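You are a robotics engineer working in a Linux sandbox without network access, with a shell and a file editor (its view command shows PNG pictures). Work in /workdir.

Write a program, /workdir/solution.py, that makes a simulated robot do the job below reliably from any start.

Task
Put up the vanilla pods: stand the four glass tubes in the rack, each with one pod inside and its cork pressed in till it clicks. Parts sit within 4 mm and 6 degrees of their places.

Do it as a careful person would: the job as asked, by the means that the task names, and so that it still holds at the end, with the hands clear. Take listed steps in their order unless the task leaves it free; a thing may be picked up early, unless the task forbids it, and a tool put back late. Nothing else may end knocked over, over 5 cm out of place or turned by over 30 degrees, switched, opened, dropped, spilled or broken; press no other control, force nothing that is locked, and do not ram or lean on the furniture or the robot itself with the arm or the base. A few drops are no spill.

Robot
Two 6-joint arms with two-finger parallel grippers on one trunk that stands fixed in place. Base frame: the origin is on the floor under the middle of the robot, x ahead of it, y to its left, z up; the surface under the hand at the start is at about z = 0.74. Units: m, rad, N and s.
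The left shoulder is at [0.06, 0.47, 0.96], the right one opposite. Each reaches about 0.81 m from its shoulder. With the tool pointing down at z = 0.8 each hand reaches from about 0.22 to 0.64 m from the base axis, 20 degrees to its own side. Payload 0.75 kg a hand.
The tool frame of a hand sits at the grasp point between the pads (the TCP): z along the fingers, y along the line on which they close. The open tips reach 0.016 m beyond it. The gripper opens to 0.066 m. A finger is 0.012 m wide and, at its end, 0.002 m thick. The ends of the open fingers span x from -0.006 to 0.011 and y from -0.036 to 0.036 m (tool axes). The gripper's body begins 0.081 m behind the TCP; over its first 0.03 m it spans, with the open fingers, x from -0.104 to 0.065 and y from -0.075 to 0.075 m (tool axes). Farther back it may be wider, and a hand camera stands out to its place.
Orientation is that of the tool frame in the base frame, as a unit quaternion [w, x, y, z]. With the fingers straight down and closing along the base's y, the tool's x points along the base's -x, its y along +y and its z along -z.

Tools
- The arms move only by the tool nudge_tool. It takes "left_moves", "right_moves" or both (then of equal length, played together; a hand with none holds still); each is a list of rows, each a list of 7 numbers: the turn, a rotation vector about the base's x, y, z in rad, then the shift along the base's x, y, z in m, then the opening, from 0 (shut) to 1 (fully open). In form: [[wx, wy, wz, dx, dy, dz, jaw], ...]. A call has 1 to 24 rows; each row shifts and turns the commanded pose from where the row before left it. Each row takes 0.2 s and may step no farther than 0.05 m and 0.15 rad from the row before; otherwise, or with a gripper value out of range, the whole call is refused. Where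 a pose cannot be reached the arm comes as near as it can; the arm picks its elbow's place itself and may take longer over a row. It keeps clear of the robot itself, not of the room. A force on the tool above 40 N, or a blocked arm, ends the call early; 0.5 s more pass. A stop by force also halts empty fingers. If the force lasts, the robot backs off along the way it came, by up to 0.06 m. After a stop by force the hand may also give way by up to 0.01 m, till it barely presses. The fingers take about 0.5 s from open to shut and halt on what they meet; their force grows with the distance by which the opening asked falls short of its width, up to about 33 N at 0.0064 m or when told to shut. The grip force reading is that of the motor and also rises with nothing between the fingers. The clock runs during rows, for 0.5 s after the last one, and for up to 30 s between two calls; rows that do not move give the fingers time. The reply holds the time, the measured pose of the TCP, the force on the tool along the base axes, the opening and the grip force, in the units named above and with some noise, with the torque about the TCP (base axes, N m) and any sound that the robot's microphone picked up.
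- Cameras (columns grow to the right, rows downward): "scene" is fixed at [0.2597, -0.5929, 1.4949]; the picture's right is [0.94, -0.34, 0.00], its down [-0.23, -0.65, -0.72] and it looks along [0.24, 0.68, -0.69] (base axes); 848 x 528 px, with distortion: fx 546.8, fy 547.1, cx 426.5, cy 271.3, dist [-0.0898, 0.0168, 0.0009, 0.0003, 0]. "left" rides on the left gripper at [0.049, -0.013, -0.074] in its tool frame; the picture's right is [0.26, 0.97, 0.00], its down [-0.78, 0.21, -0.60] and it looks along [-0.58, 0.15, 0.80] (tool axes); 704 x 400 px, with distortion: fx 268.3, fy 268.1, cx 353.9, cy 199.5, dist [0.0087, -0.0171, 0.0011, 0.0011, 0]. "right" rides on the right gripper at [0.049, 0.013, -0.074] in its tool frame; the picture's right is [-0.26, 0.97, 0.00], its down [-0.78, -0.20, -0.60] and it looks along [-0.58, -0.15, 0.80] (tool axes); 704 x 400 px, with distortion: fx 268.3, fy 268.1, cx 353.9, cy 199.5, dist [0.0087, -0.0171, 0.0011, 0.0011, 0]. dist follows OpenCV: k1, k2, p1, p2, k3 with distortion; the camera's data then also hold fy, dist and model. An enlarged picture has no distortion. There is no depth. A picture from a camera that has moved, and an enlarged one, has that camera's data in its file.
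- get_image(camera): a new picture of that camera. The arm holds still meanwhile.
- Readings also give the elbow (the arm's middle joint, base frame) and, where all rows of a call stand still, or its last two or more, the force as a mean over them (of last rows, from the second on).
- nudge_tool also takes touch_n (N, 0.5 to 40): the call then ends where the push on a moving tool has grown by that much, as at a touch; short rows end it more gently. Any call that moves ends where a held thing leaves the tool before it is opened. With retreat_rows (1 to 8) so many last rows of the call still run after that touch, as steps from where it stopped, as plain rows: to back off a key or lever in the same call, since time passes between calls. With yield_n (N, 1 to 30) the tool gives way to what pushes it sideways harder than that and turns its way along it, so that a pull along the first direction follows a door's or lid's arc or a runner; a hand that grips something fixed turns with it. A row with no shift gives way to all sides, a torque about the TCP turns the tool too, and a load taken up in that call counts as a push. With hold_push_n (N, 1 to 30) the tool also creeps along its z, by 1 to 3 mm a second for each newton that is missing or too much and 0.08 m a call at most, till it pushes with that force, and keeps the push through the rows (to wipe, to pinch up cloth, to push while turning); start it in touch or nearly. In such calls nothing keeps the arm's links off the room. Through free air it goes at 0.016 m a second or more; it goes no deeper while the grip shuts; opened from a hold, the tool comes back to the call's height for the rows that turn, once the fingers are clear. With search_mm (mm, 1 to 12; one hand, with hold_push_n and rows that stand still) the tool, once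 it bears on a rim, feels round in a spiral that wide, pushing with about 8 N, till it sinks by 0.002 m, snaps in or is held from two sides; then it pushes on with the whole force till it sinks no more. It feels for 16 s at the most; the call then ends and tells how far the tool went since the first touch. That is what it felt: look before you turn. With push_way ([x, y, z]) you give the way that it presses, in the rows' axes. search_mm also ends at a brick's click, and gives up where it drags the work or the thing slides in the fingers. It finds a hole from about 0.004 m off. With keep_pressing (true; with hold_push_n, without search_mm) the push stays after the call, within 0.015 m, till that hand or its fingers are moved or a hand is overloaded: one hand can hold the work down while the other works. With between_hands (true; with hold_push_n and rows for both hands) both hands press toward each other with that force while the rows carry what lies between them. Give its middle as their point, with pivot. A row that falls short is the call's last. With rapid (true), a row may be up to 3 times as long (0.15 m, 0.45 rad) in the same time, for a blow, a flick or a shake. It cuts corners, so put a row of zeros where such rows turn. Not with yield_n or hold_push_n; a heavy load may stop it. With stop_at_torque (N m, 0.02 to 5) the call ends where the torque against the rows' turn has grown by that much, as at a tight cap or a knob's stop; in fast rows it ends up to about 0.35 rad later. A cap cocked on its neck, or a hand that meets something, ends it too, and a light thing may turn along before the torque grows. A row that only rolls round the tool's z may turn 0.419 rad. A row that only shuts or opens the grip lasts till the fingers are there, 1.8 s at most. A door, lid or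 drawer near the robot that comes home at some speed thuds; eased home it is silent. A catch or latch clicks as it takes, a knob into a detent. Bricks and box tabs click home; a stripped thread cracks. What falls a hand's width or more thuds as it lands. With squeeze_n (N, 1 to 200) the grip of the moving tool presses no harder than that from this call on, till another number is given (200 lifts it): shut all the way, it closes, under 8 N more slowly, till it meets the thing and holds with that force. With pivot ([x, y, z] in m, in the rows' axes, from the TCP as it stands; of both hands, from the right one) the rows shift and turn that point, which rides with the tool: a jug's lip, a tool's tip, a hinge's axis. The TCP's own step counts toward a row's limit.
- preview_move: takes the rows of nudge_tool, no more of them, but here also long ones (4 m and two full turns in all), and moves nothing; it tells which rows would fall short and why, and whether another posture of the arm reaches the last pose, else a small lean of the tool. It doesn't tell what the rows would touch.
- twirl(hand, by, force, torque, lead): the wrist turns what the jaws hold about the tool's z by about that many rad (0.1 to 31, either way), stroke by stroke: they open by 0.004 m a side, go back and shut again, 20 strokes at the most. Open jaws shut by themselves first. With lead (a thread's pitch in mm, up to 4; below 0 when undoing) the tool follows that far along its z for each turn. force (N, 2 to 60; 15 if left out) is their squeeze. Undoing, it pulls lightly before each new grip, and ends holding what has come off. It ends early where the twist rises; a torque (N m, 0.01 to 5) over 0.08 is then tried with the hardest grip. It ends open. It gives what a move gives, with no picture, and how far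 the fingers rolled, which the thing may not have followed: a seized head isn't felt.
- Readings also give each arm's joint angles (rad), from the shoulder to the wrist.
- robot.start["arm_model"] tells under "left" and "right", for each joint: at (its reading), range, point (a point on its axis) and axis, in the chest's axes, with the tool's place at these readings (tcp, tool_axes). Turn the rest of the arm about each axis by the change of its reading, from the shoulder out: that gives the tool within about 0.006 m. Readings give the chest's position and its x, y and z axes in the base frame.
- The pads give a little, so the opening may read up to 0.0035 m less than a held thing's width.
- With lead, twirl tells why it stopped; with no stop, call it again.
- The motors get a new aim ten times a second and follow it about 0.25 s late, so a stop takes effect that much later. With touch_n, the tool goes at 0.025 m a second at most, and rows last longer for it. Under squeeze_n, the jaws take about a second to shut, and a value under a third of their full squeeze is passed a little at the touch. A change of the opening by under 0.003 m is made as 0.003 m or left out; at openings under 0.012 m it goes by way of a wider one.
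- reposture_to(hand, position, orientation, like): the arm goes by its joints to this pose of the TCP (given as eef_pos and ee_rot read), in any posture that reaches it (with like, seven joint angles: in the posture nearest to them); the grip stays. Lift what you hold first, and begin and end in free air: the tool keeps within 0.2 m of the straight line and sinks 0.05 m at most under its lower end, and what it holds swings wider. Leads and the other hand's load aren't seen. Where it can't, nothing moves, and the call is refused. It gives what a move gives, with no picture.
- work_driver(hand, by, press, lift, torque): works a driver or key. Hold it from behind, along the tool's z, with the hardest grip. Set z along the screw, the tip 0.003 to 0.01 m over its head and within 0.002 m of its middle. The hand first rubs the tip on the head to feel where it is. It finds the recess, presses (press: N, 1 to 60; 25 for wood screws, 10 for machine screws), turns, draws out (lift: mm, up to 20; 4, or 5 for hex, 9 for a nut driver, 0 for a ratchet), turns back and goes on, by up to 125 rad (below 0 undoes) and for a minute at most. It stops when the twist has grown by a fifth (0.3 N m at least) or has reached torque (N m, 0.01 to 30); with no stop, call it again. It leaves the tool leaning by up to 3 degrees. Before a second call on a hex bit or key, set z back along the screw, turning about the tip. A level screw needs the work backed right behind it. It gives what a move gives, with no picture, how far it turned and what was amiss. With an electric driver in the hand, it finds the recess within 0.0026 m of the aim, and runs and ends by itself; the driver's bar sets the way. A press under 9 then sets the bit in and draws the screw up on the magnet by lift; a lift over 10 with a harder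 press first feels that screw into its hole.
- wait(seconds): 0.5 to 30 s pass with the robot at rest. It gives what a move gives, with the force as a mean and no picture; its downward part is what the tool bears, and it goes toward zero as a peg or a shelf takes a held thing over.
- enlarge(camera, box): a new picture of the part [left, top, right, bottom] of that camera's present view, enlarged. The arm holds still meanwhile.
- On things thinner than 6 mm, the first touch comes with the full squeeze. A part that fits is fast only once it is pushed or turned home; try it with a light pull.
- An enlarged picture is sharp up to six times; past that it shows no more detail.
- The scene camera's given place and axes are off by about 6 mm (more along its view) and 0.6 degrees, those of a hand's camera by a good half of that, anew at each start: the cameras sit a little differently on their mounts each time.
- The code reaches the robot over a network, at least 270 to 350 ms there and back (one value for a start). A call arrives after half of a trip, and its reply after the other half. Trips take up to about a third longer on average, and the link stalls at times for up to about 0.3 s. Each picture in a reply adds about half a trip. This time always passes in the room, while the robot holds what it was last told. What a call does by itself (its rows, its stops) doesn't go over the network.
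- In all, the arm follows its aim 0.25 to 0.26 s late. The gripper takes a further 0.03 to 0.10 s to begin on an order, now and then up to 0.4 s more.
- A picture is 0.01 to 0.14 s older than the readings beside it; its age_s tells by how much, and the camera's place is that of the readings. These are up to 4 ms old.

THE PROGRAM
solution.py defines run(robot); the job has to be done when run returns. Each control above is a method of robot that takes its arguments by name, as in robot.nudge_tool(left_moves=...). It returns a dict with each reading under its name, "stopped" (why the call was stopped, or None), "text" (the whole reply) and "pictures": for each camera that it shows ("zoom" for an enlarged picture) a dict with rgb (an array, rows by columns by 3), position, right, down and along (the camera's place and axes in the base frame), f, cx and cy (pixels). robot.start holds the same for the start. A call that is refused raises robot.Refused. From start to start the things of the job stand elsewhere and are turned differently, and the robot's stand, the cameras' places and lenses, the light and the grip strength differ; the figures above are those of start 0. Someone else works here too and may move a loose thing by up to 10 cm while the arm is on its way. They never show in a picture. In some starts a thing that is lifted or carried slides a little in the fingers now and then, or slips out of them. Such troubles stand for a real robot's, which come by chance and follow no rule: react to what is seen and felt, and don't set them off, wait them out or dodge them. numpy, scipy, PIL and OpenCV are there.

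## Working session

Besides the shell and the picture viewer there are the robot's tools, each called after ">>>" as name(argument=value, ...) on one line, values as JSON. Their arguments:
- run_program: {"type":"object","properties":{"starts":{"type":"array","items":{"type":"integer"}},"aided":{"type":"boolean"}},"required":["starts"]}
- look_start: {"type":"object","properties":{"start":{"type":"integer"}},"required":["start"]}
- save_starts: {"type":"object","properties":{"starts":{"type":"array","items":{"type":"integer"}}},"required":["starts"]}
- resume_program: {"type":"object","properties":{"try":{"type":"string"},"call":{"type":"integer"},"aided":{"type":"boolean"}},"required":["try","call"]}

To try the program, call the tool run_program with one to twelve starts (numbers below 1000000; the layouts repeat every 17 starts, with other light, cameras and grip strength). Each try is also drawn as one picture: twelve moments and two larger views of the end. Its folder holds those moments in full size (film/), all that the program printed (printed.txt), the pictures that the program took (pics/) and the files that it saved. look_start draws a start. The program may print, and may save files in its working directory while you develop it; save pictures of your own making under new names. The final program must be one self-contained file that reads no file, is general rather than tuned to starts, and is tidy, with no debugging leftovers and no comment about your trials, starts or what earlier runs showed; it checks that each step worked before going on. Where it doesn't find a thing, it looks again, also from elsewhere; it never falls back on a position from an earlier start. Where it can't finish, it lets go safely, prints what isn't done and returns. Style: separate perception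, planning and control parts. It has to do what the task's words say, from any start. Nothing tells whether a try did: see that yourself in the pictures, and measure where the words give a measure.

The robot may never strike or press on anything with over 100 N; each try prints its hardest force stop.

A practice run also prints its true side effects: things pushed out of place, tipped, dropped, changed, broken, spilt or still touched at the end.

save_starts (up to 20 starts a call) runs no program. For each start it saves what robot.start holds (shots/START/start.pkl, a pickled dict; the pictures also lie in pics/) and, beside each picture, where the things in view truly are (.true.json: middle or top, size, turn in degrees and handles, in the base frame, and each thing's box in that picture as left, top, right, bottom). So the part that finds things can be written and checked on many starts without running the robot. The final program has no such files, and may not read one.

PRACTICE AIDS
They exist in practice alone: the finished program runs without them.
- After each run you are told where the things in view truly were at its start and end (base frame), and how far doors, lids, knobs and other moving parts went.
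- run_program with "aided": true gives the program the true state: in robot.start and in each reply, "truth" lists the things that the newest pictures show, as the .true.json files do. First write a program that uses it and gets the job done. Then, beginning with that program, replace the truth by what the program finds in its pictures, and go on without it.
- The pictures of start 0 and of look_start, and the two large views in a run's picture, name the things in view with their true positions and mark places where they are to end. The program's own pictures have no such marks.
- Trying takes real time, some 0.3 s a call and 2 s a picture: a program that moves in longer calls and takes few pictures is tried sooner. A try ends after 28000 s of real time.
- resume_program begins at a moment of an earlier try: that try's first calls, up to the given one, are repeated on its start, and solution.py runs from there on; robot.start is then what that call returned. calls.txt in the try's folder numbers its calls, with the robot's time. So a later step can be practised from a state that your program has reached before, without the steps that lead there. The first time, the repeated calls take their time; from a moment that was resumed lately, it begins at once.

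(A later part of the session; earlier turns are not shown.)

```bash
cd /workdir; cat src/b_parts.py
```

```text
CHANCE_FIT = 0.3  # how well a stroke fits a picture where there is no part
FAINT_FIT, FAIR_FIT, CLEAR_FIT = 0.1, 0.2, 0.3  # scores of whole parts


def flanks(heights, radii):
    """Strokes along both sides of a turned body, in the frame whose x axis faces the eye."""
    ends = np.column_stack([np.zeros(len(heights)), np.broadcast_to(radii, len(heights)), heights])
    side = ends[:-1, None] + np.linspace(0.15, 0.85, 3)[:, None] * np.diff(ends, axis=0)[:, None]
    return np.vstack([side, side[:, ::-1] * [1, -1, 1]])


def arcs(height, radius, count, span=np.pi):
    """Strokes round a circle; the middle of the span faces the eye."""
    angles = span * ((2 * np.arange(count)[:, None] + np.linspace(0.3, 1.7, 3)) / count - 1)
    return np.stack([radius * np.cos(angles), radius * np.sin(angles), np.full_like(angles, height)], -1)


class Outline:
    """How a kind of part looks.

    `edges` are pairs of strokes, of three points each, and their weight. `faces` are
    points on its surface with their usual tone, the spread of that tone, and a weight.
    """

    SLOPES = np.radians(np.arange(-90, 91, 3))

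    def __init__(self, kind, edges, faces):
        self.kind = kind
        self.strokes = np.vstack([strokes for strokes, _ in edges])
        self.points = np.vstack([self.strokes.reshape(-1, 3)] + [face[0].reshape(-1, 3) for face in faces])
        self.tones, self.spreads, face_weights = (np.array([face[k] for face in faces for _ in range(face[0].size // 3)])
                                                  for k in (1, 2, 3))
        edge_weights = np.concatenate([np.full(len(strokes), weight) for strokes, weight in edges])
        self.weights = np.array([self.weights_from(slope, edge_weights, face_weights) for slope in self.SLOPES])

    def weights_from(self, slope, edge_weights, face_weights):
        """Weights for an eye at a slope: nothing for what the part hides, less for strokes that coincide."""
        if self.kind != "cork":
            return np.r_[edge_weights, face_weights]
        rays = self.points[:, None] + np.outer(np.arange(0.002, 0.03, 0.001), [np.cos(slope), 0, np.sin(slope)])
        body = [cylinder(np.eye(4), *size) for size in ((0.0134, 0.0004, 0.0115), (0.012, 0, 0.0128),
                                                        (0.0084, -0.0105, 0), (0.007, -0.0128, 0))]
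        edge_free, face_free = np.split(gap(rays, body).min(1) > 0, [3 * len(self.strokes)])
        flat = self.strokes @ np.array([[0, 1, 0], [-np.sin(slope), 0, np.cos(slope)]]).T
        way = flat[:, 2] - flat[:, 0]
        lengths = edge_weights * edge_free.reshape(-1, 3).all(1) * np.linalg.norm(way, axis=1) / 0.006
        apart = (flat[:, None, 1] - flat[:, 1]) @ [1, 1j] / (unit(way) @ [1, 1j] + 1e-9)[:, None]
        same = np.exp(-(apart.real / 0.004) ** 2 - (apart.imag / 0.002) ** 2) * (unit(way) @ unit(way).T) ** 2
        return np.r_[lengths / np.maximum(same @ lengths / (lengths + 1e-9), 1), face_weights * face_free]

    def project(self, view, poses):
        """Pixels and depths of the points for each pose, and the weights of what the view shows."""
        eye = np.einsum("nji,nj->ni", poses[:, :3, :3], view.pose[:3, 3] - poses[:, :3, 3])
        heading, slope = np.arctan2(eye[:, 1], eye[:, 0]), np.arcsin(unit(eye)[:, 2])
        points = carry(poses @ turn(2, heading), self.points)
        if self.kind == "pod":
            points += poses[:, None, :3, 1] * pod_bow(self.points[:, 2])[:, None]
        pixels, depth = view.project(points)
        edges, faces = np.split(view.shows(pixels, depth), [3 * len(self.strokes)], 1)
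        shown = np.hstack([edges.reshape(len(poses), -1, 3).all(2), faces])
        return pixels, depth, shown * self.weights[np.rint(np.degrees(slope) / 3 + 30).astype(int)]

    def evidence(self, view, poses, reach):
        """For each pose, how well each stroke and face point fits the view, from 0 to 1, and their weights."""
        pixels, depth, weights = self.project(view, poses)
        image, edges = part_maps(view, reach * view.focal / max(np.median(depth[0]), 0.05))
        strokes, faces = np.split(pixels, [3 * len(self.strokes)], 1)
        strokes = strokes.reshape(len(poses), -1, 3, 2)
        x, y = np.moveaxis(unit(strokes[:, :, 2] - strokes[:, :, 0]), -1, 0)
        found = view.lookup(edges, strokes).mean(2)
        return np.hstack([1.6 * (found[..., 0] * (y * y - x * x) - found[..., 1] * 2 * x * y),
                          likeness(view.lookup(image, faces), self.tones, self.spreads)]), weights


def likeness(tones, usual, spread):
    return np.exp(-0.5 * (((tones - usual) / spread) ** 2).sum(-1))


LABEL_TONE = (5.0, 0.06, 0.33), (0.55, 0.09, 0.18)
POD_TONE = (4.05, 0.4, 0.38), (0.35, 0.15, 0.18)
HEAD_TONE = (4.5, 0.56, 0.82), (0.55, 0.16, 0.25)
PLUG_TONE = (4.55, 0.45, 0.84), (0.6, 0.13, 0.2)


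@functools.cache
def outline(kind):
    if kind == "tube":
        half, label, glass = LENGTH[kind] / 2, 0.0123, 0.011
        return Outline(kind, [(flanks(np.linspace(-half, LABEL[0], 6), glass), 0.8),
                              (flanks([LABEL[1], half], glass), 0.8), (flanks(LABEL, label), 2.5),
                              (arcs(LABEL[0], label, 3, 1.3), 1.0), (arcs(LABEL[1], label, 3, 1.3), 1.0),
                              (arcs(-half, glass, 6), 0.4), (arcs(half, glass, 6), 0.4)],
                       [(np.vstack([arcs(z, label, 2, 1.0) for z in np.linspace(*LABEL, 7)[1::2]]), *LABEL_TONE, 0.3)])
    if kind == "pod":
        heights = np.linspace(-0.5, 0.5, 13) * LENGTH[kind]
        tips = np.array([[[0, y, z] for y in (-0.0007, 0, 0.0007)] for z in heights[[0, -1]]])
        return Outline(kind, [(flanks(heights, np.interp(heights, *POD_PROFILE)), 1.0), (tips, 1.5)],
                       [(np.linspace(-0.065, 0.065, 18)[:, None] * UP, *POD_TONE, 0.5)])
    return Outline(kind, [(flanks([0.0005, 0.0115], 0.014), 1.0), (flanks([-0.0105, -0.0005], 0.009), 1.0),
                          (arcs(0.013, 0.0126, 10), 0.7), (arcs(0.0115, 0.014, 10), 1.0),
                          (arcs(0.0, 0.014, 10), 1.0), (arcs(-0.013, 0.0076, 6), 1.0),
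                          (arcs(-0.0005, 0.009, 6), 0.7)],
                   [(np.vstack([arcs(0.013, 0.009, 3), arcs(0.013, 0.004, 1), arcs(0.0, 0.0118, 3),
                                arcs(0.006, 0.014, 2, 1.2)]), *HEAD_TONE, 0.4),
                    (np.vstack([arcs(-0.013, 0.0045, 2), arcs(-0.007, 0.009, 1, 1.2)]), *PLUG_TONE, 0.4)])


def part_maps(view, blur):
    """The picture's tones and edges, blurred by about so many pixels.

    An edge is the doubled angle of its normal, as a vector that is the longer the clearer the edge is.
    """
    level = max(0, round(2 * np.log2(blur / 0.8)))
    if level not in view.maps:
        blur = 0.8 * 2 ** (level / 2)
        image = cv2.GaussianBlur(view.tones(), (0, 0), blur)
        dx, dy = (cv2.Sobel(image, -1, *order, scale=blur / 8) for order in ((1, 0), (0, 1)))
        xx, yy, xy = (cv2.transform(product, np.array([[0.65, 1.2, 0.5]])) for product in (dx * dx, dy * dy, dx * dy))
        scale = 0.65 * (xx + yy) + 1.3 * cv2.GaussianBlur(xx + yy, (0, 0), 2.5 * blur) + 0.03 ** 2
        view.maps[level] = image, np.dstack([(xx - yy) / scale, 2 * xy / scale])
    return view.maps[level]


def scoring(views, kind, reach, prior=lambda poses: 0):
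    """A function that tells the evidence for a part at each of some poses; edges count within the reach."""
    def score(poses):
        values = np.zeros(len(poses))
        for view, chunk in itertools.product(views, np.array_split(np.arange(len(poses)), len(poses) // 2000 + 1)):
            fits, weights = outline(kind).evidence(view, poses[chunk], reach)
            values[chunk] += ((fits - CHANCE_FIT) * weights).sum(1)
        return values + prior(poses)
    return score


def rated(views, kind, pose):
    """The part with a score from 0 to 1, which is high where enough is shown and edges and colours fit all round."""
    model = outline(kind)
    fits, weights = (np.vstack(column) for column in zip(*[model.evidence(view, pose[None], 0.0007) for view in views]))
    edges, colours = ((np.sqrt(np.clip(fit, 0, 1)) * weight).sum() / (weight.sum() + 0.5)
                      for fit, weight in zip(*[np.split(each, [len(model.strokes)], 1) for each in (fits, weights)]))
    share = weights.sum(1).max() / model.weights.sum(1).mean()
    return Part(kind, pose, float(edges ** 2 * colours ** 0.7 * min(1.0, 0.4 + share)))


def improve(score, pose, spread):
    """The pose near the given one with the best score; the spread is along and about its own axes."""
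    return pose @ twist(climb(lambda rows: score(pose @ twist(rows)), np.zeros(6), spread, 5, 100)[0])


def leading_poses(score, poses, kind, count):
    """The best poses that differ clearly from each other."""
    values, ends = score(poses), carry(poses, spine(kind, 2))
    chosen = []
    for _ in range(count):
        chosen.append(values.argmax())
        values[np.linalg.norm(ends - ends[chosen[-1]], axis=-1).max(-1) < 0.009] = -np.inf
    return poses[chosen]


def fit_part(views, kind, starts, prior):
    """The pose that fits best, from any of the starts."""
    fits = []
    for pose in starts:
        for reach, spread in ((0.001, 0.002), (0.0006, 0.0007)):
            score = scoring(views, kind, reach, prior)
            if kind == "pod":
                pose = leading_poses(score, pose @ turn(2, SPINS[::4]), kind, 1)[0]
            pose = improve(score, pose, [spread] * 3 + [1.5 * spread / LENGTH[kind]] * 2 + [0.3 * (kind == "pod")])
        fits.append(pose)
    return leading_poses(score, np.array(fits), kind, 1)[0]


def doubt(misses, spread):
    """Cost of misses that are mostly within the spread, but now and then far beyond it."""
    return 1.5 * np.log1p((misses / spread) ** 2).reshape(len(misses), -1).sum(1)


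def resting(kind, fixtures):
    """Prior of a loose part: it rests on the table or on a fixture, lying or on an end."""
    supports = [TABLE_TOP] + [solid for name, place in fixtures.items()
                              for solid in fixture_solids(name, place, bare=True)]
    rings = carry(flat_pose(*fixtures["pod board"]), RINGS)
    rims = np.vstack([radius * circle(12) + height * UP
                      for height, radius in ((0.013, 0.0126), (0.011, 0.014), (0.0, 0.014), (-0.013, 0.0076))])

    def cork(poses):
        off_ring = np.linalg.norm(poses[:, None, :2, 3] - rings[:, :2], axis=-1).min(1)
        in_its_wall = np.clip(np.minimum(off_ring - 0.003, 0.02 - off_ring) / 0.003, 0, 1)
        on_end = np.exp((poses[:, 2, 2] ** 2 - 1) / 0.01)
        return 1.5 * on_end - 5 * in_its_wall - doubt(gap(carry(poses, rims), supports).min(1) - 0.0005, 0.002)

    def rod(poses):
        gaps = gap(carry(poses, spine(kind, 20)), supports)
        lying = doubt(gaps.reshape(-1, 2, 10).min(2) - (RADIUS[kind] if kind == "tube" else max(POD_PROFILE[1])), 0.0015)
        standing = doubt(np.column_stack([gaps.min(1), 0.1 * poses[:, :2, 2]]), 0.0015)
        return -np.minimum(lying, standing if kind == "tube" else np.inf)

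    return cork if kind == "cork" else rod


def colour_spots(views, kind, area):
    """Points of the area (corners) where a kind's colour stands out, each with the view that shows it best."""
    xs, ys = (np.arange(area[:, k].min(), area[:, k].max(), 0.002) for k in (0, 1))
    points = box_points(xs, ys, [TABLE + 0.026]).reshape(len(xs), len(ys), 3)
    tones, blur = {"tube": ([LABEL_TONE], 2.5), "pod": ([POD_TONE], 1.5), "cork": ([HEAD_TONE, PLUG_TONE], 3.5)}[kind]
    blobs = []
    for view in views:
        pixels, depth = view.project(points)
        seen = view.lookup(part_maps(view, 1)[0], pixels)
        like = np.max([likeness(seen, *tone) for tone in tones], 0) * view.shows(pixels, depth)
        blobs.append(cv2.GaussianBlur(like, (0, 0), blur) - cv2.GaussianBlur(like, (0, 0), 3 * blur))
    best = np.max(blobs, 0)
    peaks = np.argwhere((best > 0.04) & (best == cv2.dilate(best, np.ones((11, 11)))))
    peaks = peaks[np.argsort(-best[tuple(peaks.T)])][:40]
    return [(points[i, j], views[np.argmax([blob[i, j] for blob in blobs])]) for i, j in peaks]


def cork_poses(middles):
    """Corks turned every way, at each of the points."""
    tilt, heading = np.radians([(tilt, heading) for tilt in (0, 30, 64, 90, 120, 150, 180)
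                                for heading in range(0, 360, 15 if tilt % 180 else 360)]).T
    return (shift(middles)[:, None] @ turn(2, heading) @ turn(1, tilt)).reshape(-1, 4, 4)


def spot_poses(kind, spot, eye):
    """Poses that a part may have whose colour shows to the eye at the spot."""
    around = np.arange(-0.008, 0.009, 0.004)
    if kind == "cork":
        return cork_poses(spot + box_points(around, around, [-0.006]))
    near = np.array([-0.0035, 0.0, 0.0035])
    heights, asides = (np.mean(LABEL) + near, near) if kind == "tube" else (np.arange(-0.05, 0.051, 0.01), [0.0])
    heading, height, aside = grid(np.radians(np.arange(0, 360, 4)), heights, asides)
    lying = shift(spot) @ turn(2, heading) @ turn(1, np.pi / 2) @ shift(np.column_stack([0 * aside, aside, -height]))
    if kind == "pod":
        return lying
    label = spot + (eye - spot) * (TABLE + LENGTH[kind] / 2 + np.mean(LABEL) - spot[2]) / (eye[2] - spot[2])
    return np.vstack([lying, shift(label + box_points(1.5 * around, 1.5 * around, [-np.mean(LABEL)]))])


def look_alikes(kind, pose, eye):
    """Poses that look much the same from the eye: nearer or farther, and pitched."""
    ray = unit(pose[:3, 3] - eye)
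    depth, pitch = grid(np.arange(-0.06, 0.031, 0.002), [0.0] if kind == "cork" else np.radians(np.arange(-36, 37, 3)))
    poses = twist(np.outer(pitch, np.r_[0, 0, 0, unit(np.cross(ray, pose[:3, 2]))])) @ pose
    poses[:, :3, 3] = pose[:3, 3] + np.outer(depth, ray)
    return poses


def fit_loose(views, kind, pose, prior):
    """The loose part near a pose, whichever way round it lies."""
    views = views_of(views, pose)
    if kind == "cork":
        poses = cork_poses(pose[:3, 3] + box_points(*[(-0.004, 0.0, 0.004)] * 3))
        others = leading_poses(scoring(views, kind, 0.0013, prior), poses, kind, 5)
    else:
        others = [pose @ turn(0, np.pi)]
    part = rated(views, kind, fit_part(views, kind, [pose, *others], prior))
    if kind == "cork" and prior(part.pose[None])[0] < -2.5:
        part.score *= 0.65
    return part


def find_loose(views, kind, fixtures, area, guesses=()):
    """Loose parts of a kind in the area, the clearest first; `guesses` are poses where they may be."""
    prior, rough = resting(kind, fixtures), []
    for spot, view in colour_spots(views, kind, area):
        poses = spot_poses(kind, spot, view.pose[:3, 3])
        values = scoring([view], kind, 0.0016)(poses)
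        rough.append((values.max(), poses[values.argmax()], view))
    starts = list(guesses)
    for _, pose, view in sorted(rough, key=lambda entry: -entry[0])[:10 - len(guesses)]:
        spread = [0.0015, 0.0015, 0.005 if kind == "pod" else 0.002] + [0.004 / LENGTH[kind]] * 2 + [0.5]
        poses = look_alikes(kind, improve(scoring([view], kind, 0.001), pose, spread), view.pose[:3, 3])
        starts.append(poses[scoring(views_of(views, pose), kind, 0.001, prior)(poses).argmax()])
    found = []
    for part in sorted((fit_loose(views, kind, pose, prior) for pose in starts), key=lambda part: -part.score):
        if part.score > FAIR_FIT and not any(overlap(part, other) for other in found):
            found.append(part)
    return found


def views_of(views, pose):
    """The views that hold the place of a pose."""
    margins = [np.abs(view.project(pose[None, :3, 3])[0][0] / view.size - 0.5).max() for view in views]
    return [view for view, margin in zip(views, margins) if margin <= max(0.5, min(margins))]


def parallax(views, area):
    """Sine of the widest angle, seen from above, at which two of the views look at an area."""
    ways = [unit(area.mean(0)[:2] - view.pose[:2, 3]) for view in views]
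    return max((abs(np.linalg.det(pair)) for pair in itertools.combinations(ways, 2)), default=0.0)


def overlap(a, b):
    """Whether two parts of a kind are in truth the same one."""
    apart = np.linalg.norm(carry(a.pose, spine(a.kind, 21))[:, None] - carry(b.pose, spine(b.kind, 21)), axis=-1)
    return (apart.min(1) < 0.005 + RADIUS[a.kind]).mean() > 0.25


def refit_loose(views, part, fixtures):
    """A loose part as seen anew near where it was, or None."""
    parts = find_loose(views, part.kind, fixtures, surround(part, 0.03), [part.pose])
    return next((each for each in parts if each.score > CLEAR_FIT and distance(each.pose, part.pose) < 0.03), None)


def refit_held(views, held, tool):
    """A held part as it truly sits in the fingers, where it may have slid and turned; or None."""
    kind, centre = held.kind, FINGERTIP - 0.008 * UP
    gripped, play = carry(inverse(held.pose), centre[None])[0, 2] * UP, 0.002 / LENGTH[kind]

    def prior(poses):
        in_hand = inverse(tool) @ poses
        slid = carry(in_hand, gripped[None])[:, 0] - carry(held.pose, gripped[None])
        turned = np.linalg.norm(in_hand[:, :3, 2] - held.pose[:3, 2], axis=1)
        return -doubt(np.column_stack([slid / 0.004, in_hand[:, 1, 2] / play, turned / (1.5 * play)]), 1)

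    angles = np.arange(-180, 180, 12) if kind == "cork" else np.arange(-45, 46, 2.5)
    angle, along, across, aside = grid(np.radians(angles), np.linspace(-0.15, 0.15, 11) * max(LENGTH[kind], 0.06),
                                       np.arange(-0.006, 0.007, 0.003), [-0.003, 0, 0.003])
    poses = tool @ shift(centre) @ turn(1, angle) @ shift(-centre) @ held.pose
    poses[:, :3, 3] += (along[:, None] * poses[:, :3, 2] + aside[:, None] * tool[:3, 1]
                        + across[:, None] * np.cross(tool[:3, 1], poses[:, :3, 2]))
    starts = [tool @ held.pose, *leading_poses(scoring(views, kind, 0.0013, prior), poses, kind, 3)]
    part = rated(views, kind, fit_part(views, kind, starts, prior))
    return Part(kind, inverse(tool) @ part.pose, part.score) if part.score > FAINT_FIT else None


def fit_seated(views, kind, seat):
    """A tube or cork that stands upright at its seat or a little beside it."""
    def prior(poses):
        return -0.5 * (((poses[:, :3, 3] - seat[:3, 3]) / [0.003, 0.003, 0.002]) ** 2).sum(1)

    place, views = np.zeros(3), views_of(views, seat @ shift(np.mean(LABEL) * (kind == "tube") * UP))
    for reach, spread in ((0.0016, 0.003), (0.001, 0.0012), (0.0006, 0.0006)):
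        score = scoring(views, kind, reach, prior)
        place = climb(lambda rows: score(shift(rows) @ seat), place, [spread] * 3, 3, 80)[0]
    return rated(views, kind, shift(place) @ seat)


def register(view, world, kind, hole):
    """Correct a view's pose by what a part of the kind is put into. Returns whether that worked."""
    if kind == "tube":
        return register_on_rack(view, world.fixtures["rack"])
    view.hide_behind(rack_block(world))
    return register_on_tube(view, world.seat("tube", hole))


def register_on_tube(view, seat):
    """Shift a view's pose so that it shows a standing tube right at its seat. Returns whether that worked."""
    tube = fit_seated([view], "tube", seat)
    view.pose = seat @ inverse(tube.pose) @ view.pose
    return tube.score > 0.12


def pod_shadow(view, seat):
    """How much darker than beside it the darkest line down a standing tube is; None if too little is shown."""
    way = view.pose[:3, 3] - seat[:3, 3]
    across = unit(np.cross(UP, way))
    low, high = grid(*[np.arange(-0.008, 0.0081, 0.001)] * 2)
    share = np.linspace(0, 1, 16)
    aside = (np.outer(low, 1 - share) + np.outer(high, share))[..., None] + [-0.005, -0.0012, 0.0012, 0.005]
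    heights = RACK_TOP + 0.008 + 0.066 * share - seat[2, 3]
    pixels, depth = view.project(seat[:3, 3] + aside[..., None] * across + heights[:, None, None] * UP)
    shown = view.shows(pixels, depth).all((0, 2))
    if shown.sum() < 10 or abs(unit(way)[2]) > 0.8:
        return None
    light = view.lookup(part_maps(view, 0.0006 * view.focal / depth.mean())[0], pixels[:, shown])[..., 0]
    darker = np.minimum(light[..., 0], light[..., 3]) - np.maximum(light[..., 1], light[..., 2])
    return float(np.median(darker, 1).max())


def find_contents(views, world, hole):
    """What a hole holds. Less evidence is asked for what is known to be there."""
    known = world.filled[hole]
    tube, cork = (fit_seated(views, kind, world.seat(kind, hole)) for kind in ("tube", "cork"))
    if tube.score < (0.05 if "tube" in known else 0.15):
        return set()
    shadows = [shadow for shadow in (pod_shadow(view, tube.pose) for view in views) if shadow is not None]
    has_pod = max(shadows) > (0.12 if "pod" in known else 0.2) if shadows else "pod" in known
    has_cork = cork.score > (0.12 if "cork" in known else 0.3)
    return {"tube"} | ({"pod"} if has_pod else set()) | ({"cork"} | known & {"click"} if has_cork else set())


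def hide_behind_rack(views, world):
    for view in views:
        view.hide_behind(rack_block(world))
    return views


def mask_views(views, world):
    """Note in the views what the rack, its tubes and the leaflet hide of the table."""
    tubes = [block(world.seat("tube", hole), (-0.013, -0.013, -0.08), (0.013, 0.013, 0.098))
             for hole, kinds in enumerate(world.filled) if kinds]
    for view, solid in itertools.product(views, [rack_block(world), *LEAFLET, *tubes]):
        view.hide_behind(solid)
    return views


def update_world(world, views, held_kinds):
    """Find what is in each hole, and as many loose parts as are neither there nor held."""
    hide_behind_rack(views, world)
    world.filled = [find_contents(views, world, hole) for hole in range(len(HOLES))]
    mask_views(views, world)
    known, world.loose = world.loose, []
    for kind in KINDS:
        count = sum(kind not in kinds for kinds in world.filled) - held_kinds.count(kind)
        guesses = [part.pose for part in known if part.kind == kind]
        if count > 0:
            world.loose += find_loose(views, kind, world.fixtures, WORK_AREA, guesses)[:count]
```

```bash
cd /workdir; cat src/b_see.py
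```

```text
# =============================================================================
# Perception: views, calibration, finding and fitting things
# =============================================================================

TABLE_TONE = np.array([4.9, -0.4, 0.05])


class Camera:
    """A fixed camera, with the same interface for calibration as an arm."""

    ERROR_SPREAD = [0.006, 0.006, 0.01] + [0.01] * 3

    def __init__(self):
        self.errors = np.zeros(6)
        self.cast = np.zeros(3)

    def corrected(self, reported, q):
        return reported @ twist(self.errors)


def reported_pose(picture):
    pose = shift(picture["position"])
    axes = np.array([picture["right"], picture["down"], picture["along"]], float).T
    pose[:3, :3] = Rotation.from_matrix(axes).as_matrix()
    return pose


class View:
    """A picture without distortion, its carrier (an arm or the fixed camera) and what hides things."""

    def __init__(self, picture, carrier, q=None, blockers=()):
        self.rgb = np.ascontiguousarray(picture["rgb"])
        self.focal, self.middle = picture["f"], np.array([picture["cx"], picture["cy"]])
        self.reported, self.carrier, self.q = reported_pose(picture), carrier, q
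        self.size = np.array(self.rgb.shape[1::-1])
        self.blockers = blockers
        self.maps = {}
        self.refresh()

    def refresh(self):
        """Take over the carrier's calibration and draw how far off the robot is in each pixel."""
        self.pose = self.carrier.corrected(self.reported, self.q)
        self.hidden_beyond = np.full(self.rgb.shape[:2], 9.0, np.float32)
        drawn = [self.project(piece) for arm, q, opening in self.blockers for piece in arm.pieces(q, opening)]
        for pixels, depth in sorted(drawn, key=lambda entry: -entry[1].mean()):
            ahead = depth > 0.012
            if ahead.sum() > 2:
                hull = cv2.convexHull(np.clip(pixels[ahead], -9999, 9999).astype(np.int32))
                cv2.fillConvexPoly(self.hidden_beyond, hull, float(depth[ahead].mean()))
                cv2.polylines(self.hidden_beyond, [hull], True, float(depth[ahead].mean()), 7)

    def hide_behind(self, solid):
        """Note that a block hides what lies behind it."""
        pose, half, _ = solid
        camera = pose @ self.pose
        columns, rows = np.meshgrid(*[(np.arange(size) - middle) / self.focal for size, middle in zip(self.size, self.middle)])
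        rays = np.dstack([columns, rows, np.ones_like(rows)]) @ camera[:3, :3].T + 1e-9
        a, b = (-half - camera[:3, 3]) / rays, (half - camera[:3, 3]) / rays
        enters, leaves = np.minimum(a, b).max(-1), np.maximum(a, b).min(-1)
        np.minimum(self.hidden_beyond, np.where((0 < enters) & (enters < leaves), enters + 0.006, 9.0), out=self.hidden_beyond)

    def tones(self):
        """Log brightness, red against green and yellow against blue, without the camera's colour cast."""
        mixing = np.array([[0.33, 0.33, 0.33], [2, -2, 0], [0.8, 0.8, -1.6]])
        return cv2.transform(np.log(self.rgb.astype(np.float32) + 12), np.column_stack([mixing, -self.carrier.cast]))

    def project(self, points, pose=None):
        """Pixels and depths of world points."""
        pose = self.pose if pose is None else pose
        local = (points - pose[:3, 3]) @ pose[:3, :3]
        depth = local[..., 2]
        return local[..., :2] * (self.focal / np.maximum(depth, 0.005))[..., None] + self.middle, depth

    def lookup(self, image, pixels):
        flat = pixels.reshape(-1, 2).astype(np.float32)
        flat = np.resize(flat, (len(flat) // 1024 + 1, 1024, 2))
        values = cv2.remap(image, flat, None, cv2.INTER_LINEAR, borderMode=cv2.BORDER_REPLICATE)
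        return values.reshape((-1,) + image.shape[2:])[:pixels.size // 2].reshape(pixels.shape[:-1] + image.shape[2:])

    def shows(self, pixels, depth):
        inside = ((pixels > 2) & (pixels < self.size - 3)).all(-1) & (depth > 0.02)
        return inside & (depth < self.lookup(self.hidden_beyond, pixels))


def rectangle_edges(half, z, count):
    """Points along a rectangle and the outward direction at each."""
    along = np.linspace(-0.9, 0.9, count)
    points, outward = [], []
    for axis, sign in itertools.product((0, 1), (-1, 1)):
        side = np.zeros((count, 3))
        side[:, axis], side[:, 1 - axis], side[:, 2] = sign * half[axis], along * half[1 - axis], z
        points.append(side)
        outward.append(np.tile(sign * np.eye(3)[axis], (count, 1)))
    return np.vstack(points), np.vstack(outward)


def circle(count):
    angles = np.arange(count) * 2 * np.pi / count
    return np.stack([np.cos(angles), np.sin(angles), 0 * angles], -1)


def fixture_edges(name):
    """Points on a fixture's upper edges, their outward directions, and which lie round holes."""
    if name != "rack":
        points, outward = rectangle_edges(BOARD_HALF[name], BOARD_TOP, 14)
        return points, outward, np.zeros(len(points), bool)
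    points, outward = rectangle_edges(RACK_BLOCK_HALF, RACK_TOP, 8)
    rims = [HOLE_RADIUS * circle(12) + [x, 0, RACK_TOP] for x in HOLES]
    return (np.vstack([points] + rims), np.vstack([outward] + [circle(12)] * len(HOLES)),
            np.arange(len(points) + 12 * len(HOLES)) >= len(points))


def warmth(view):
    """Red against green: wood stands out from the table whatever the light."""
    rgb = cv2.GaussianBlur(view.rgb.astype(np.float32), (0, 0), 0.7)
    return (rgb[..., 0] - rgb[..., 1]) / (rgb[..., 0] + rgb[..., 1] + 20)


def fixture_map(view):
    """Two channels that are high on wood and in holes, scaled so that a clear edge is a step of one."""
    if "fixture" not in view.maps:
        grey = cv2.GaussianBlur(view.rgb.astype(np.float32).mean(2), (0, 0), 0.7)
        view.maps["fixture"] = np.dstack([warmth(view) / 0.11, -np.log(grey + 25) / 0.8])
    return view.maps["fixture"]


def edge_contrast(view, inner, outer, rim, pose=None):
    """Step between points inside and outside of fixture edges, and whether the view shows them."""
    (near, depth), (far, _) = view.project(inner, pose), view.project(outer, pose)
    steps = view.lookup(fixture_map(view), near) - view.lookup(fixture_map(view), far)
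    shown = view.shows(far, depth)
    return np.clip(np.where(rim, steps[..., 1], steps[..., 0]), -0.5, 1) * shown, shown


def fixture_score(views, name, places, spread):
    """How well a fixture fits the views at each place (x, y, yaw), from 0 to 1."""
    points, outward, rim = (column[::2] for column in fixture_edges(name))
    ledge = RACK_FOOT_HALF[1] - RACK_BLOCK_HALF[1] if name == "rack" else 0.0
    foot = points * [1, 1, 0] + TABLE * UP + (spread + ledge) * outward
    scores = []
    for chunk in np.array_split(places, len(places) // 4000 + 1):
        poses = flat_pose(*chunk.T)
        inner, outer, below = (carry(poses, each) for each in (points - spread * outward, points + spread * outward, foot))
        total, count = 0, 0
        for view in views:
            facing = (((view.pose[:3, 3] - inner) * (outer - inner)).sum(-1) > 0) & ~rim
            steps, shown = edge_contrast(view, inner, np.where(facing[..., None], below, outer), rim)
            total, count = total + steps, count + shown
        scores.append(total / np.maximum(count, 1) @ ((1 + rim) / (1 + rim).sum()))
    return np.concatenate(scores)


def climb(score, start, spread, rounds=6, count=120):
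    """Maximise a function of parameter rows by sampling round the best ones so far."""
    random = np.random.default_rng(1)
    best, cover = np.array(start, float), np.diag(np.square(spread))
    for _ in range(rounds):
        trials = np.vstack([best, random.multivariate_normal(best, cover, count)])
        values = score(trials)
        elite = trials[np.argsort(-values)[:count // 10]]
        cover = 0.8 * (elite - best).T @ (elite - best) / len(elite) + 0.1 * cover
        best = elite[0]
    return best, values.max()


FIXTURE_RANGE = {  # x, y, yaw
    "tube board": ((0.44, 0.70), (0.18, 0.58), (-0.45, 0.45)),
    "pod board": ((0.44, 0.70), (-0.38, 0.02), (-0.45, 0.45)),
    "rack": ((0.27, 0.73), (-0.22, 0.36), (-np.pi / 2, np.pi / 2))}


def find_fixture(views, name, spans):
    """Place (x, y, yaw) of a board or of the rack within the spans, or None."""
    steps = np.array([0.012, 0.012, 0.12])
    places = np.column_stack(grid(*[np.arange(*span, step) for span, step in zip(spans, steps)]))
    seeds = places[np.argsort(-fixture_score(views, name, places, 0.009))[:4]]
    place, score = max((climb(lambda rows: fixture_score(views, name, rows, 0.004), seed, steps / 2)
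                        for seed in seeds), key=lambda found: found[1])
    return place if score > 0.4 else None


def follow_fixture(views, name, place):
    """Place of a fixture that may have been moved; the known one holds unless another fits clearly better."""
    reach = np.array([0.13, 0.13, FIXTURE_RANGE[name][2][1]])
    found = find_fixture(views, name, np.column_stack([place - reach, place + reach]))
    if found is None:
        return place
    found[2] = place[2] + (found[2] - place[2] + np.pi / 2) % np.pi - np.pi / 2
    known, new = fixture_score(views, name, np.array([place, found]), 0.004)
    return found if new > known + 0.08 else place


def refit_rack(views, place):
    """Exact place of the rack, which is within millimetres of the given one; or None."""
    fixtures = {"rack": place.copy()}
    for reach, softness in ((0.02, 2.0), (0.012, 1.0), (0.008, 0.7)):
        adjust(views, [match_edges(view, fixtures, reach) for view in views], fixtures, [], softness)
    return fixtures["rack"] if fixture_score(views, "rack", fixtures["rack"][None], 0.004)[0] > 0.3 else None


def rack_outline(place, top=RACK_TOP):
    return carry(flat_pose(*place), box_points([-0.13, 0.13], [-0.06, 0.06], [TABLE, top]))


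def placed_edges(fixtures):
    """Edge points, outward directions and rim flags of all fixtures, in the world."""
    columns = []
    for name, place in fixtures.items():
        points, outward, rim = fixture_edges(name)
        pose = flat_pose(*place)
        columns.append((carry(pose, points), outward @ pose[:3, :3].T, rim))
    return [np.concatenate(column) for column in zip(*columns)]


def aim_roughly(view, fixtures):
    """Match the fixtures' edges by turning the camera only. Returns edge indices, pixels and normals."""
    points, outward, rim = placed_edges(fixtures)
    spread = np.minimum(0.022 * np.linalg.norm(points - view.pose[:3, 3], axis=1), 0.009)[:, None] * outward
    probes = [carry(inverse(view.pose), points + sign * spread) for sign in (-1, 1)]

    def score(turns):
        spins = twist(np.column_stack([0 * turns, turns]))
        inner, outer = (carry(inverse(spins), each) for each in probes)
        return edge_contrast(view, inner, outer, rim, np.eye(4))[0].sum(-1)

    span = np.radians(np.arange(-9, 9.1, 1.2))
    turns = np.column_stack(grid(span, span, span[1::3]))
    best, _ = climb(score, turns[score(turns).argmax()], np.radians([0.7, 0.7, 1.5]), 3)
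    return match_edges(view, fixtures, 0.02, view.pose @ twist(np.r_[0, 0, 0, best]))


def match_edges(view, fixtures, reach, pose=None):
    """Find the fixtures' edges within the angle `reach` of where they should be."""
    pose = view.pose if pose is None else pose
    points, outward, rim = placed_edges(fixtures)
    pixels, depth = view.project(points, pose)
    along = unit(view.project(points + 1e-4 * np.cross(outward, UP), pose)[0] - pixels)
    normals = along[:, ::-1] * [1, -1]
    normals *= np.sign(((view.project(points + 1e-4 * outward, pose)[0] - pixels) * normals).sum(1))[:, None]
    width = max(1.0, view.focal * 0.0008 / np.linalg.norm(points.mean(0) - pose[:3, 3]))
    span = max(2.0, reach * view.focal * min(1.0, 0.35 / np.linalg.norm(points.mean(0) - pose[:3, 3])))
    offsets = np.arange(-int(4 * span / width) - 4, int(4 * span / width) + 5) * width / 4
    probes = pixels[:, None] + normals[:, None] * offsets[:, None]
    values = view.lookup(fixture_map(view), probes)
    colours = view.lookup(view.rgb.astype(np.float32), probes)
    profile = np.where(rim[:, None], -colours.mean(-1), colours[..., 0] - colours[..., 1])
    fall = cv2.blur(profile[:, :-8] - profile[:, 8:], (3, 1))
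    peak = fall.argmax(1)
    rows = np.arange(len(points))
    step = (values[rows, peak] - values[rows, peak + 8])[rows, rim.astype(int)]
    found = probes[rows, peak + 4]
    faces_away = ((pose[:3, 3] - points) * outward).sum(1) < 0
    good = (view.shows(found, depth) & (rim | faces_away) & (step > 0.35)
            & (peak > 0) & (peak < fall.shape[1] - 1))
    return np.flatnonzero(good), found[good], normals[good]


def adjust(views, matches, fixtures, carriers, softness):
    """Bundle adjustment of the fixtures' places and the carriers' errors; returns the median miss in pixels."""
    blocks = [carrier.errors for carrier in carriers] + list(fixtures.values())
    priors = np.concatenate([carrier.ERROR_SPREAD for carrier in carriers] + [[0.02, 0.02, 0.1]] * len(fixtures))
    slots = [(values, k) for values in blocks for k in range(len(values))]
    errors = sum(len(carrier.errors) for carrier in carriers)

    def misses(view, match, points):
        indices, pixels, normals = match
        seen = view.project(points[indices], view.carrier.corrected(view.reported, view.q))[0]
        return ((seen - pixels) * normals).sum(1) / max(1.0, view.focal / 1000)

    for _ in range(2):
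        points = placed_edges(fixtures)[0]
        now = [misses(view, match, points) for view, match in zip(views, matches)]
        slopes = np.zeros((sum(map(len, now)), len(slots)))
        for column, (values, k) in enumerate(slots):
            values[k] += 1e-5
            moved = points if column < errors else placed_edges(fixtures)[0]
            slopes[:, column] = 1e5 * np.concatenate([
                misses(view, match, moved) - before if column >= errors or values is view.carrier.errors
                else 0 * before for view, match, before in zip(views, matches, now)])
            values[k] -= 1e-5
        miss = np.concatenate(now)
        weighted = slopes.T / (1 + (miss / softness) ** 2) / max(1.0, softness ** 2)
        pull = np.array([values[k] for values, k in slots]) * (np.arange(len(slots)) < errors) / priors ** 2
        change = np.linalg.solve(weighted @ slopes + np.diag(priors ** -2.0), -weighted @ miss - pull)
        for (values, k), amount in zip(slots, change):
            values[k] += amount
    return float(np.median(np.abs(miss))) if len(miss) else np.inf


def register_on_rack(view, place):
    """Correct a view's pose so that it shows the rack right at its place. Returns whether that worked."""
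    fixtures, start, error = {"rack": place}, view.pose, np.zeros(6)
    points, stiffness = placed_edges(fixtures)[0], np.repeat([0.003, 0.004], 3) ** -2.0
    for reach, softness in ((0.03, 3.0), (0.015, 1.5), (0.008, 1.0), (0.006, 0.7)):
        indices, pixels, normals = match_edges(view, fixtures, reach)
        miss, *moved = (((view.project(points[indices], start @ twist(error + step))[0] - pixels) * normals).sum(1)
                        / max(1.0, view.focal / 1000) for step in 1e-5 * np.eye(7, 6, -1))
        slopes = 1e5 * (np.array(moved) - miss)
        weighted = slopes / (1 + (miss / softness) ** 2) / max(1.0, softness ** 2)
        error -= np.linalg.solve(weighted @ slopes.T + np.diag(stiffness), weighted @ miss + stiffness * error)
        view.pose = start @ twist(error)
    agreeing = normals[np.abs(miss) < 1]
    return np.linalg.eigvalsh(agreeing.T @ agreeing)[0] > 2.5


def balance_colours(views, fixtures):
    """Set each camera's colour cast so that the bare table has its usual tone."""
    points = WORK_AREA[gap(WORK_AREA, world_solids(World(fixtures))[1:]) > 0.04]
    samples = {}
    for view in views:
        pixels, depth = view.project(points)
        samples.setdefault(view.carrier, []).extend(view.lookup(view.tones(), pixels)[view.shows(pixels, depth)])
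    for carrier, tones in samples.items():
        carrier.cast += (np.median(tones, 0) - TABLE_TONE) * [0, 1, 1]


def calibrate(views, fixtures):
    """Estimate the errors of the arms and cameras. Returns whether all of them fit their views well."""
    carriers = list(dict.fromkeys(view.carrier for view in views))
    matches = [aim_roughly(view, fixtures) if view.q is not None else match_edges(view, fixtures, 0.03)
               for view in views]
    for softness in (20, 8, 3):
        adjust(views, matches, fixtures, carriers, softness)
    for reach, softness in ((0.03, 2.5), (0.02, 1.5), (0.012, 1.0), (0.008, 0.7)):
        for view in views:
            view.refresh()
        if reach == 0.02:
            for name, place in fixtures.items():
                place[:] = climb(lambda rows: fixture_score(views, name, rows, 0.005), place, [0.01, 0.01, 0.02], 4)[0]
        matches = [match_edges(view, fixtures, reach) for view in views]
        miss = adjust(views, matches, fixtures, carriers, softness)
    for view in views:
        view.refresh()
    good = [view.carrier for view, match in zip(views, matches) if len(match[0]) > 15]
    return miss < 0.5 and all(good.count(carrier) >= 6 for carrier in carriers if isinstance(carrier, Arm))
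```

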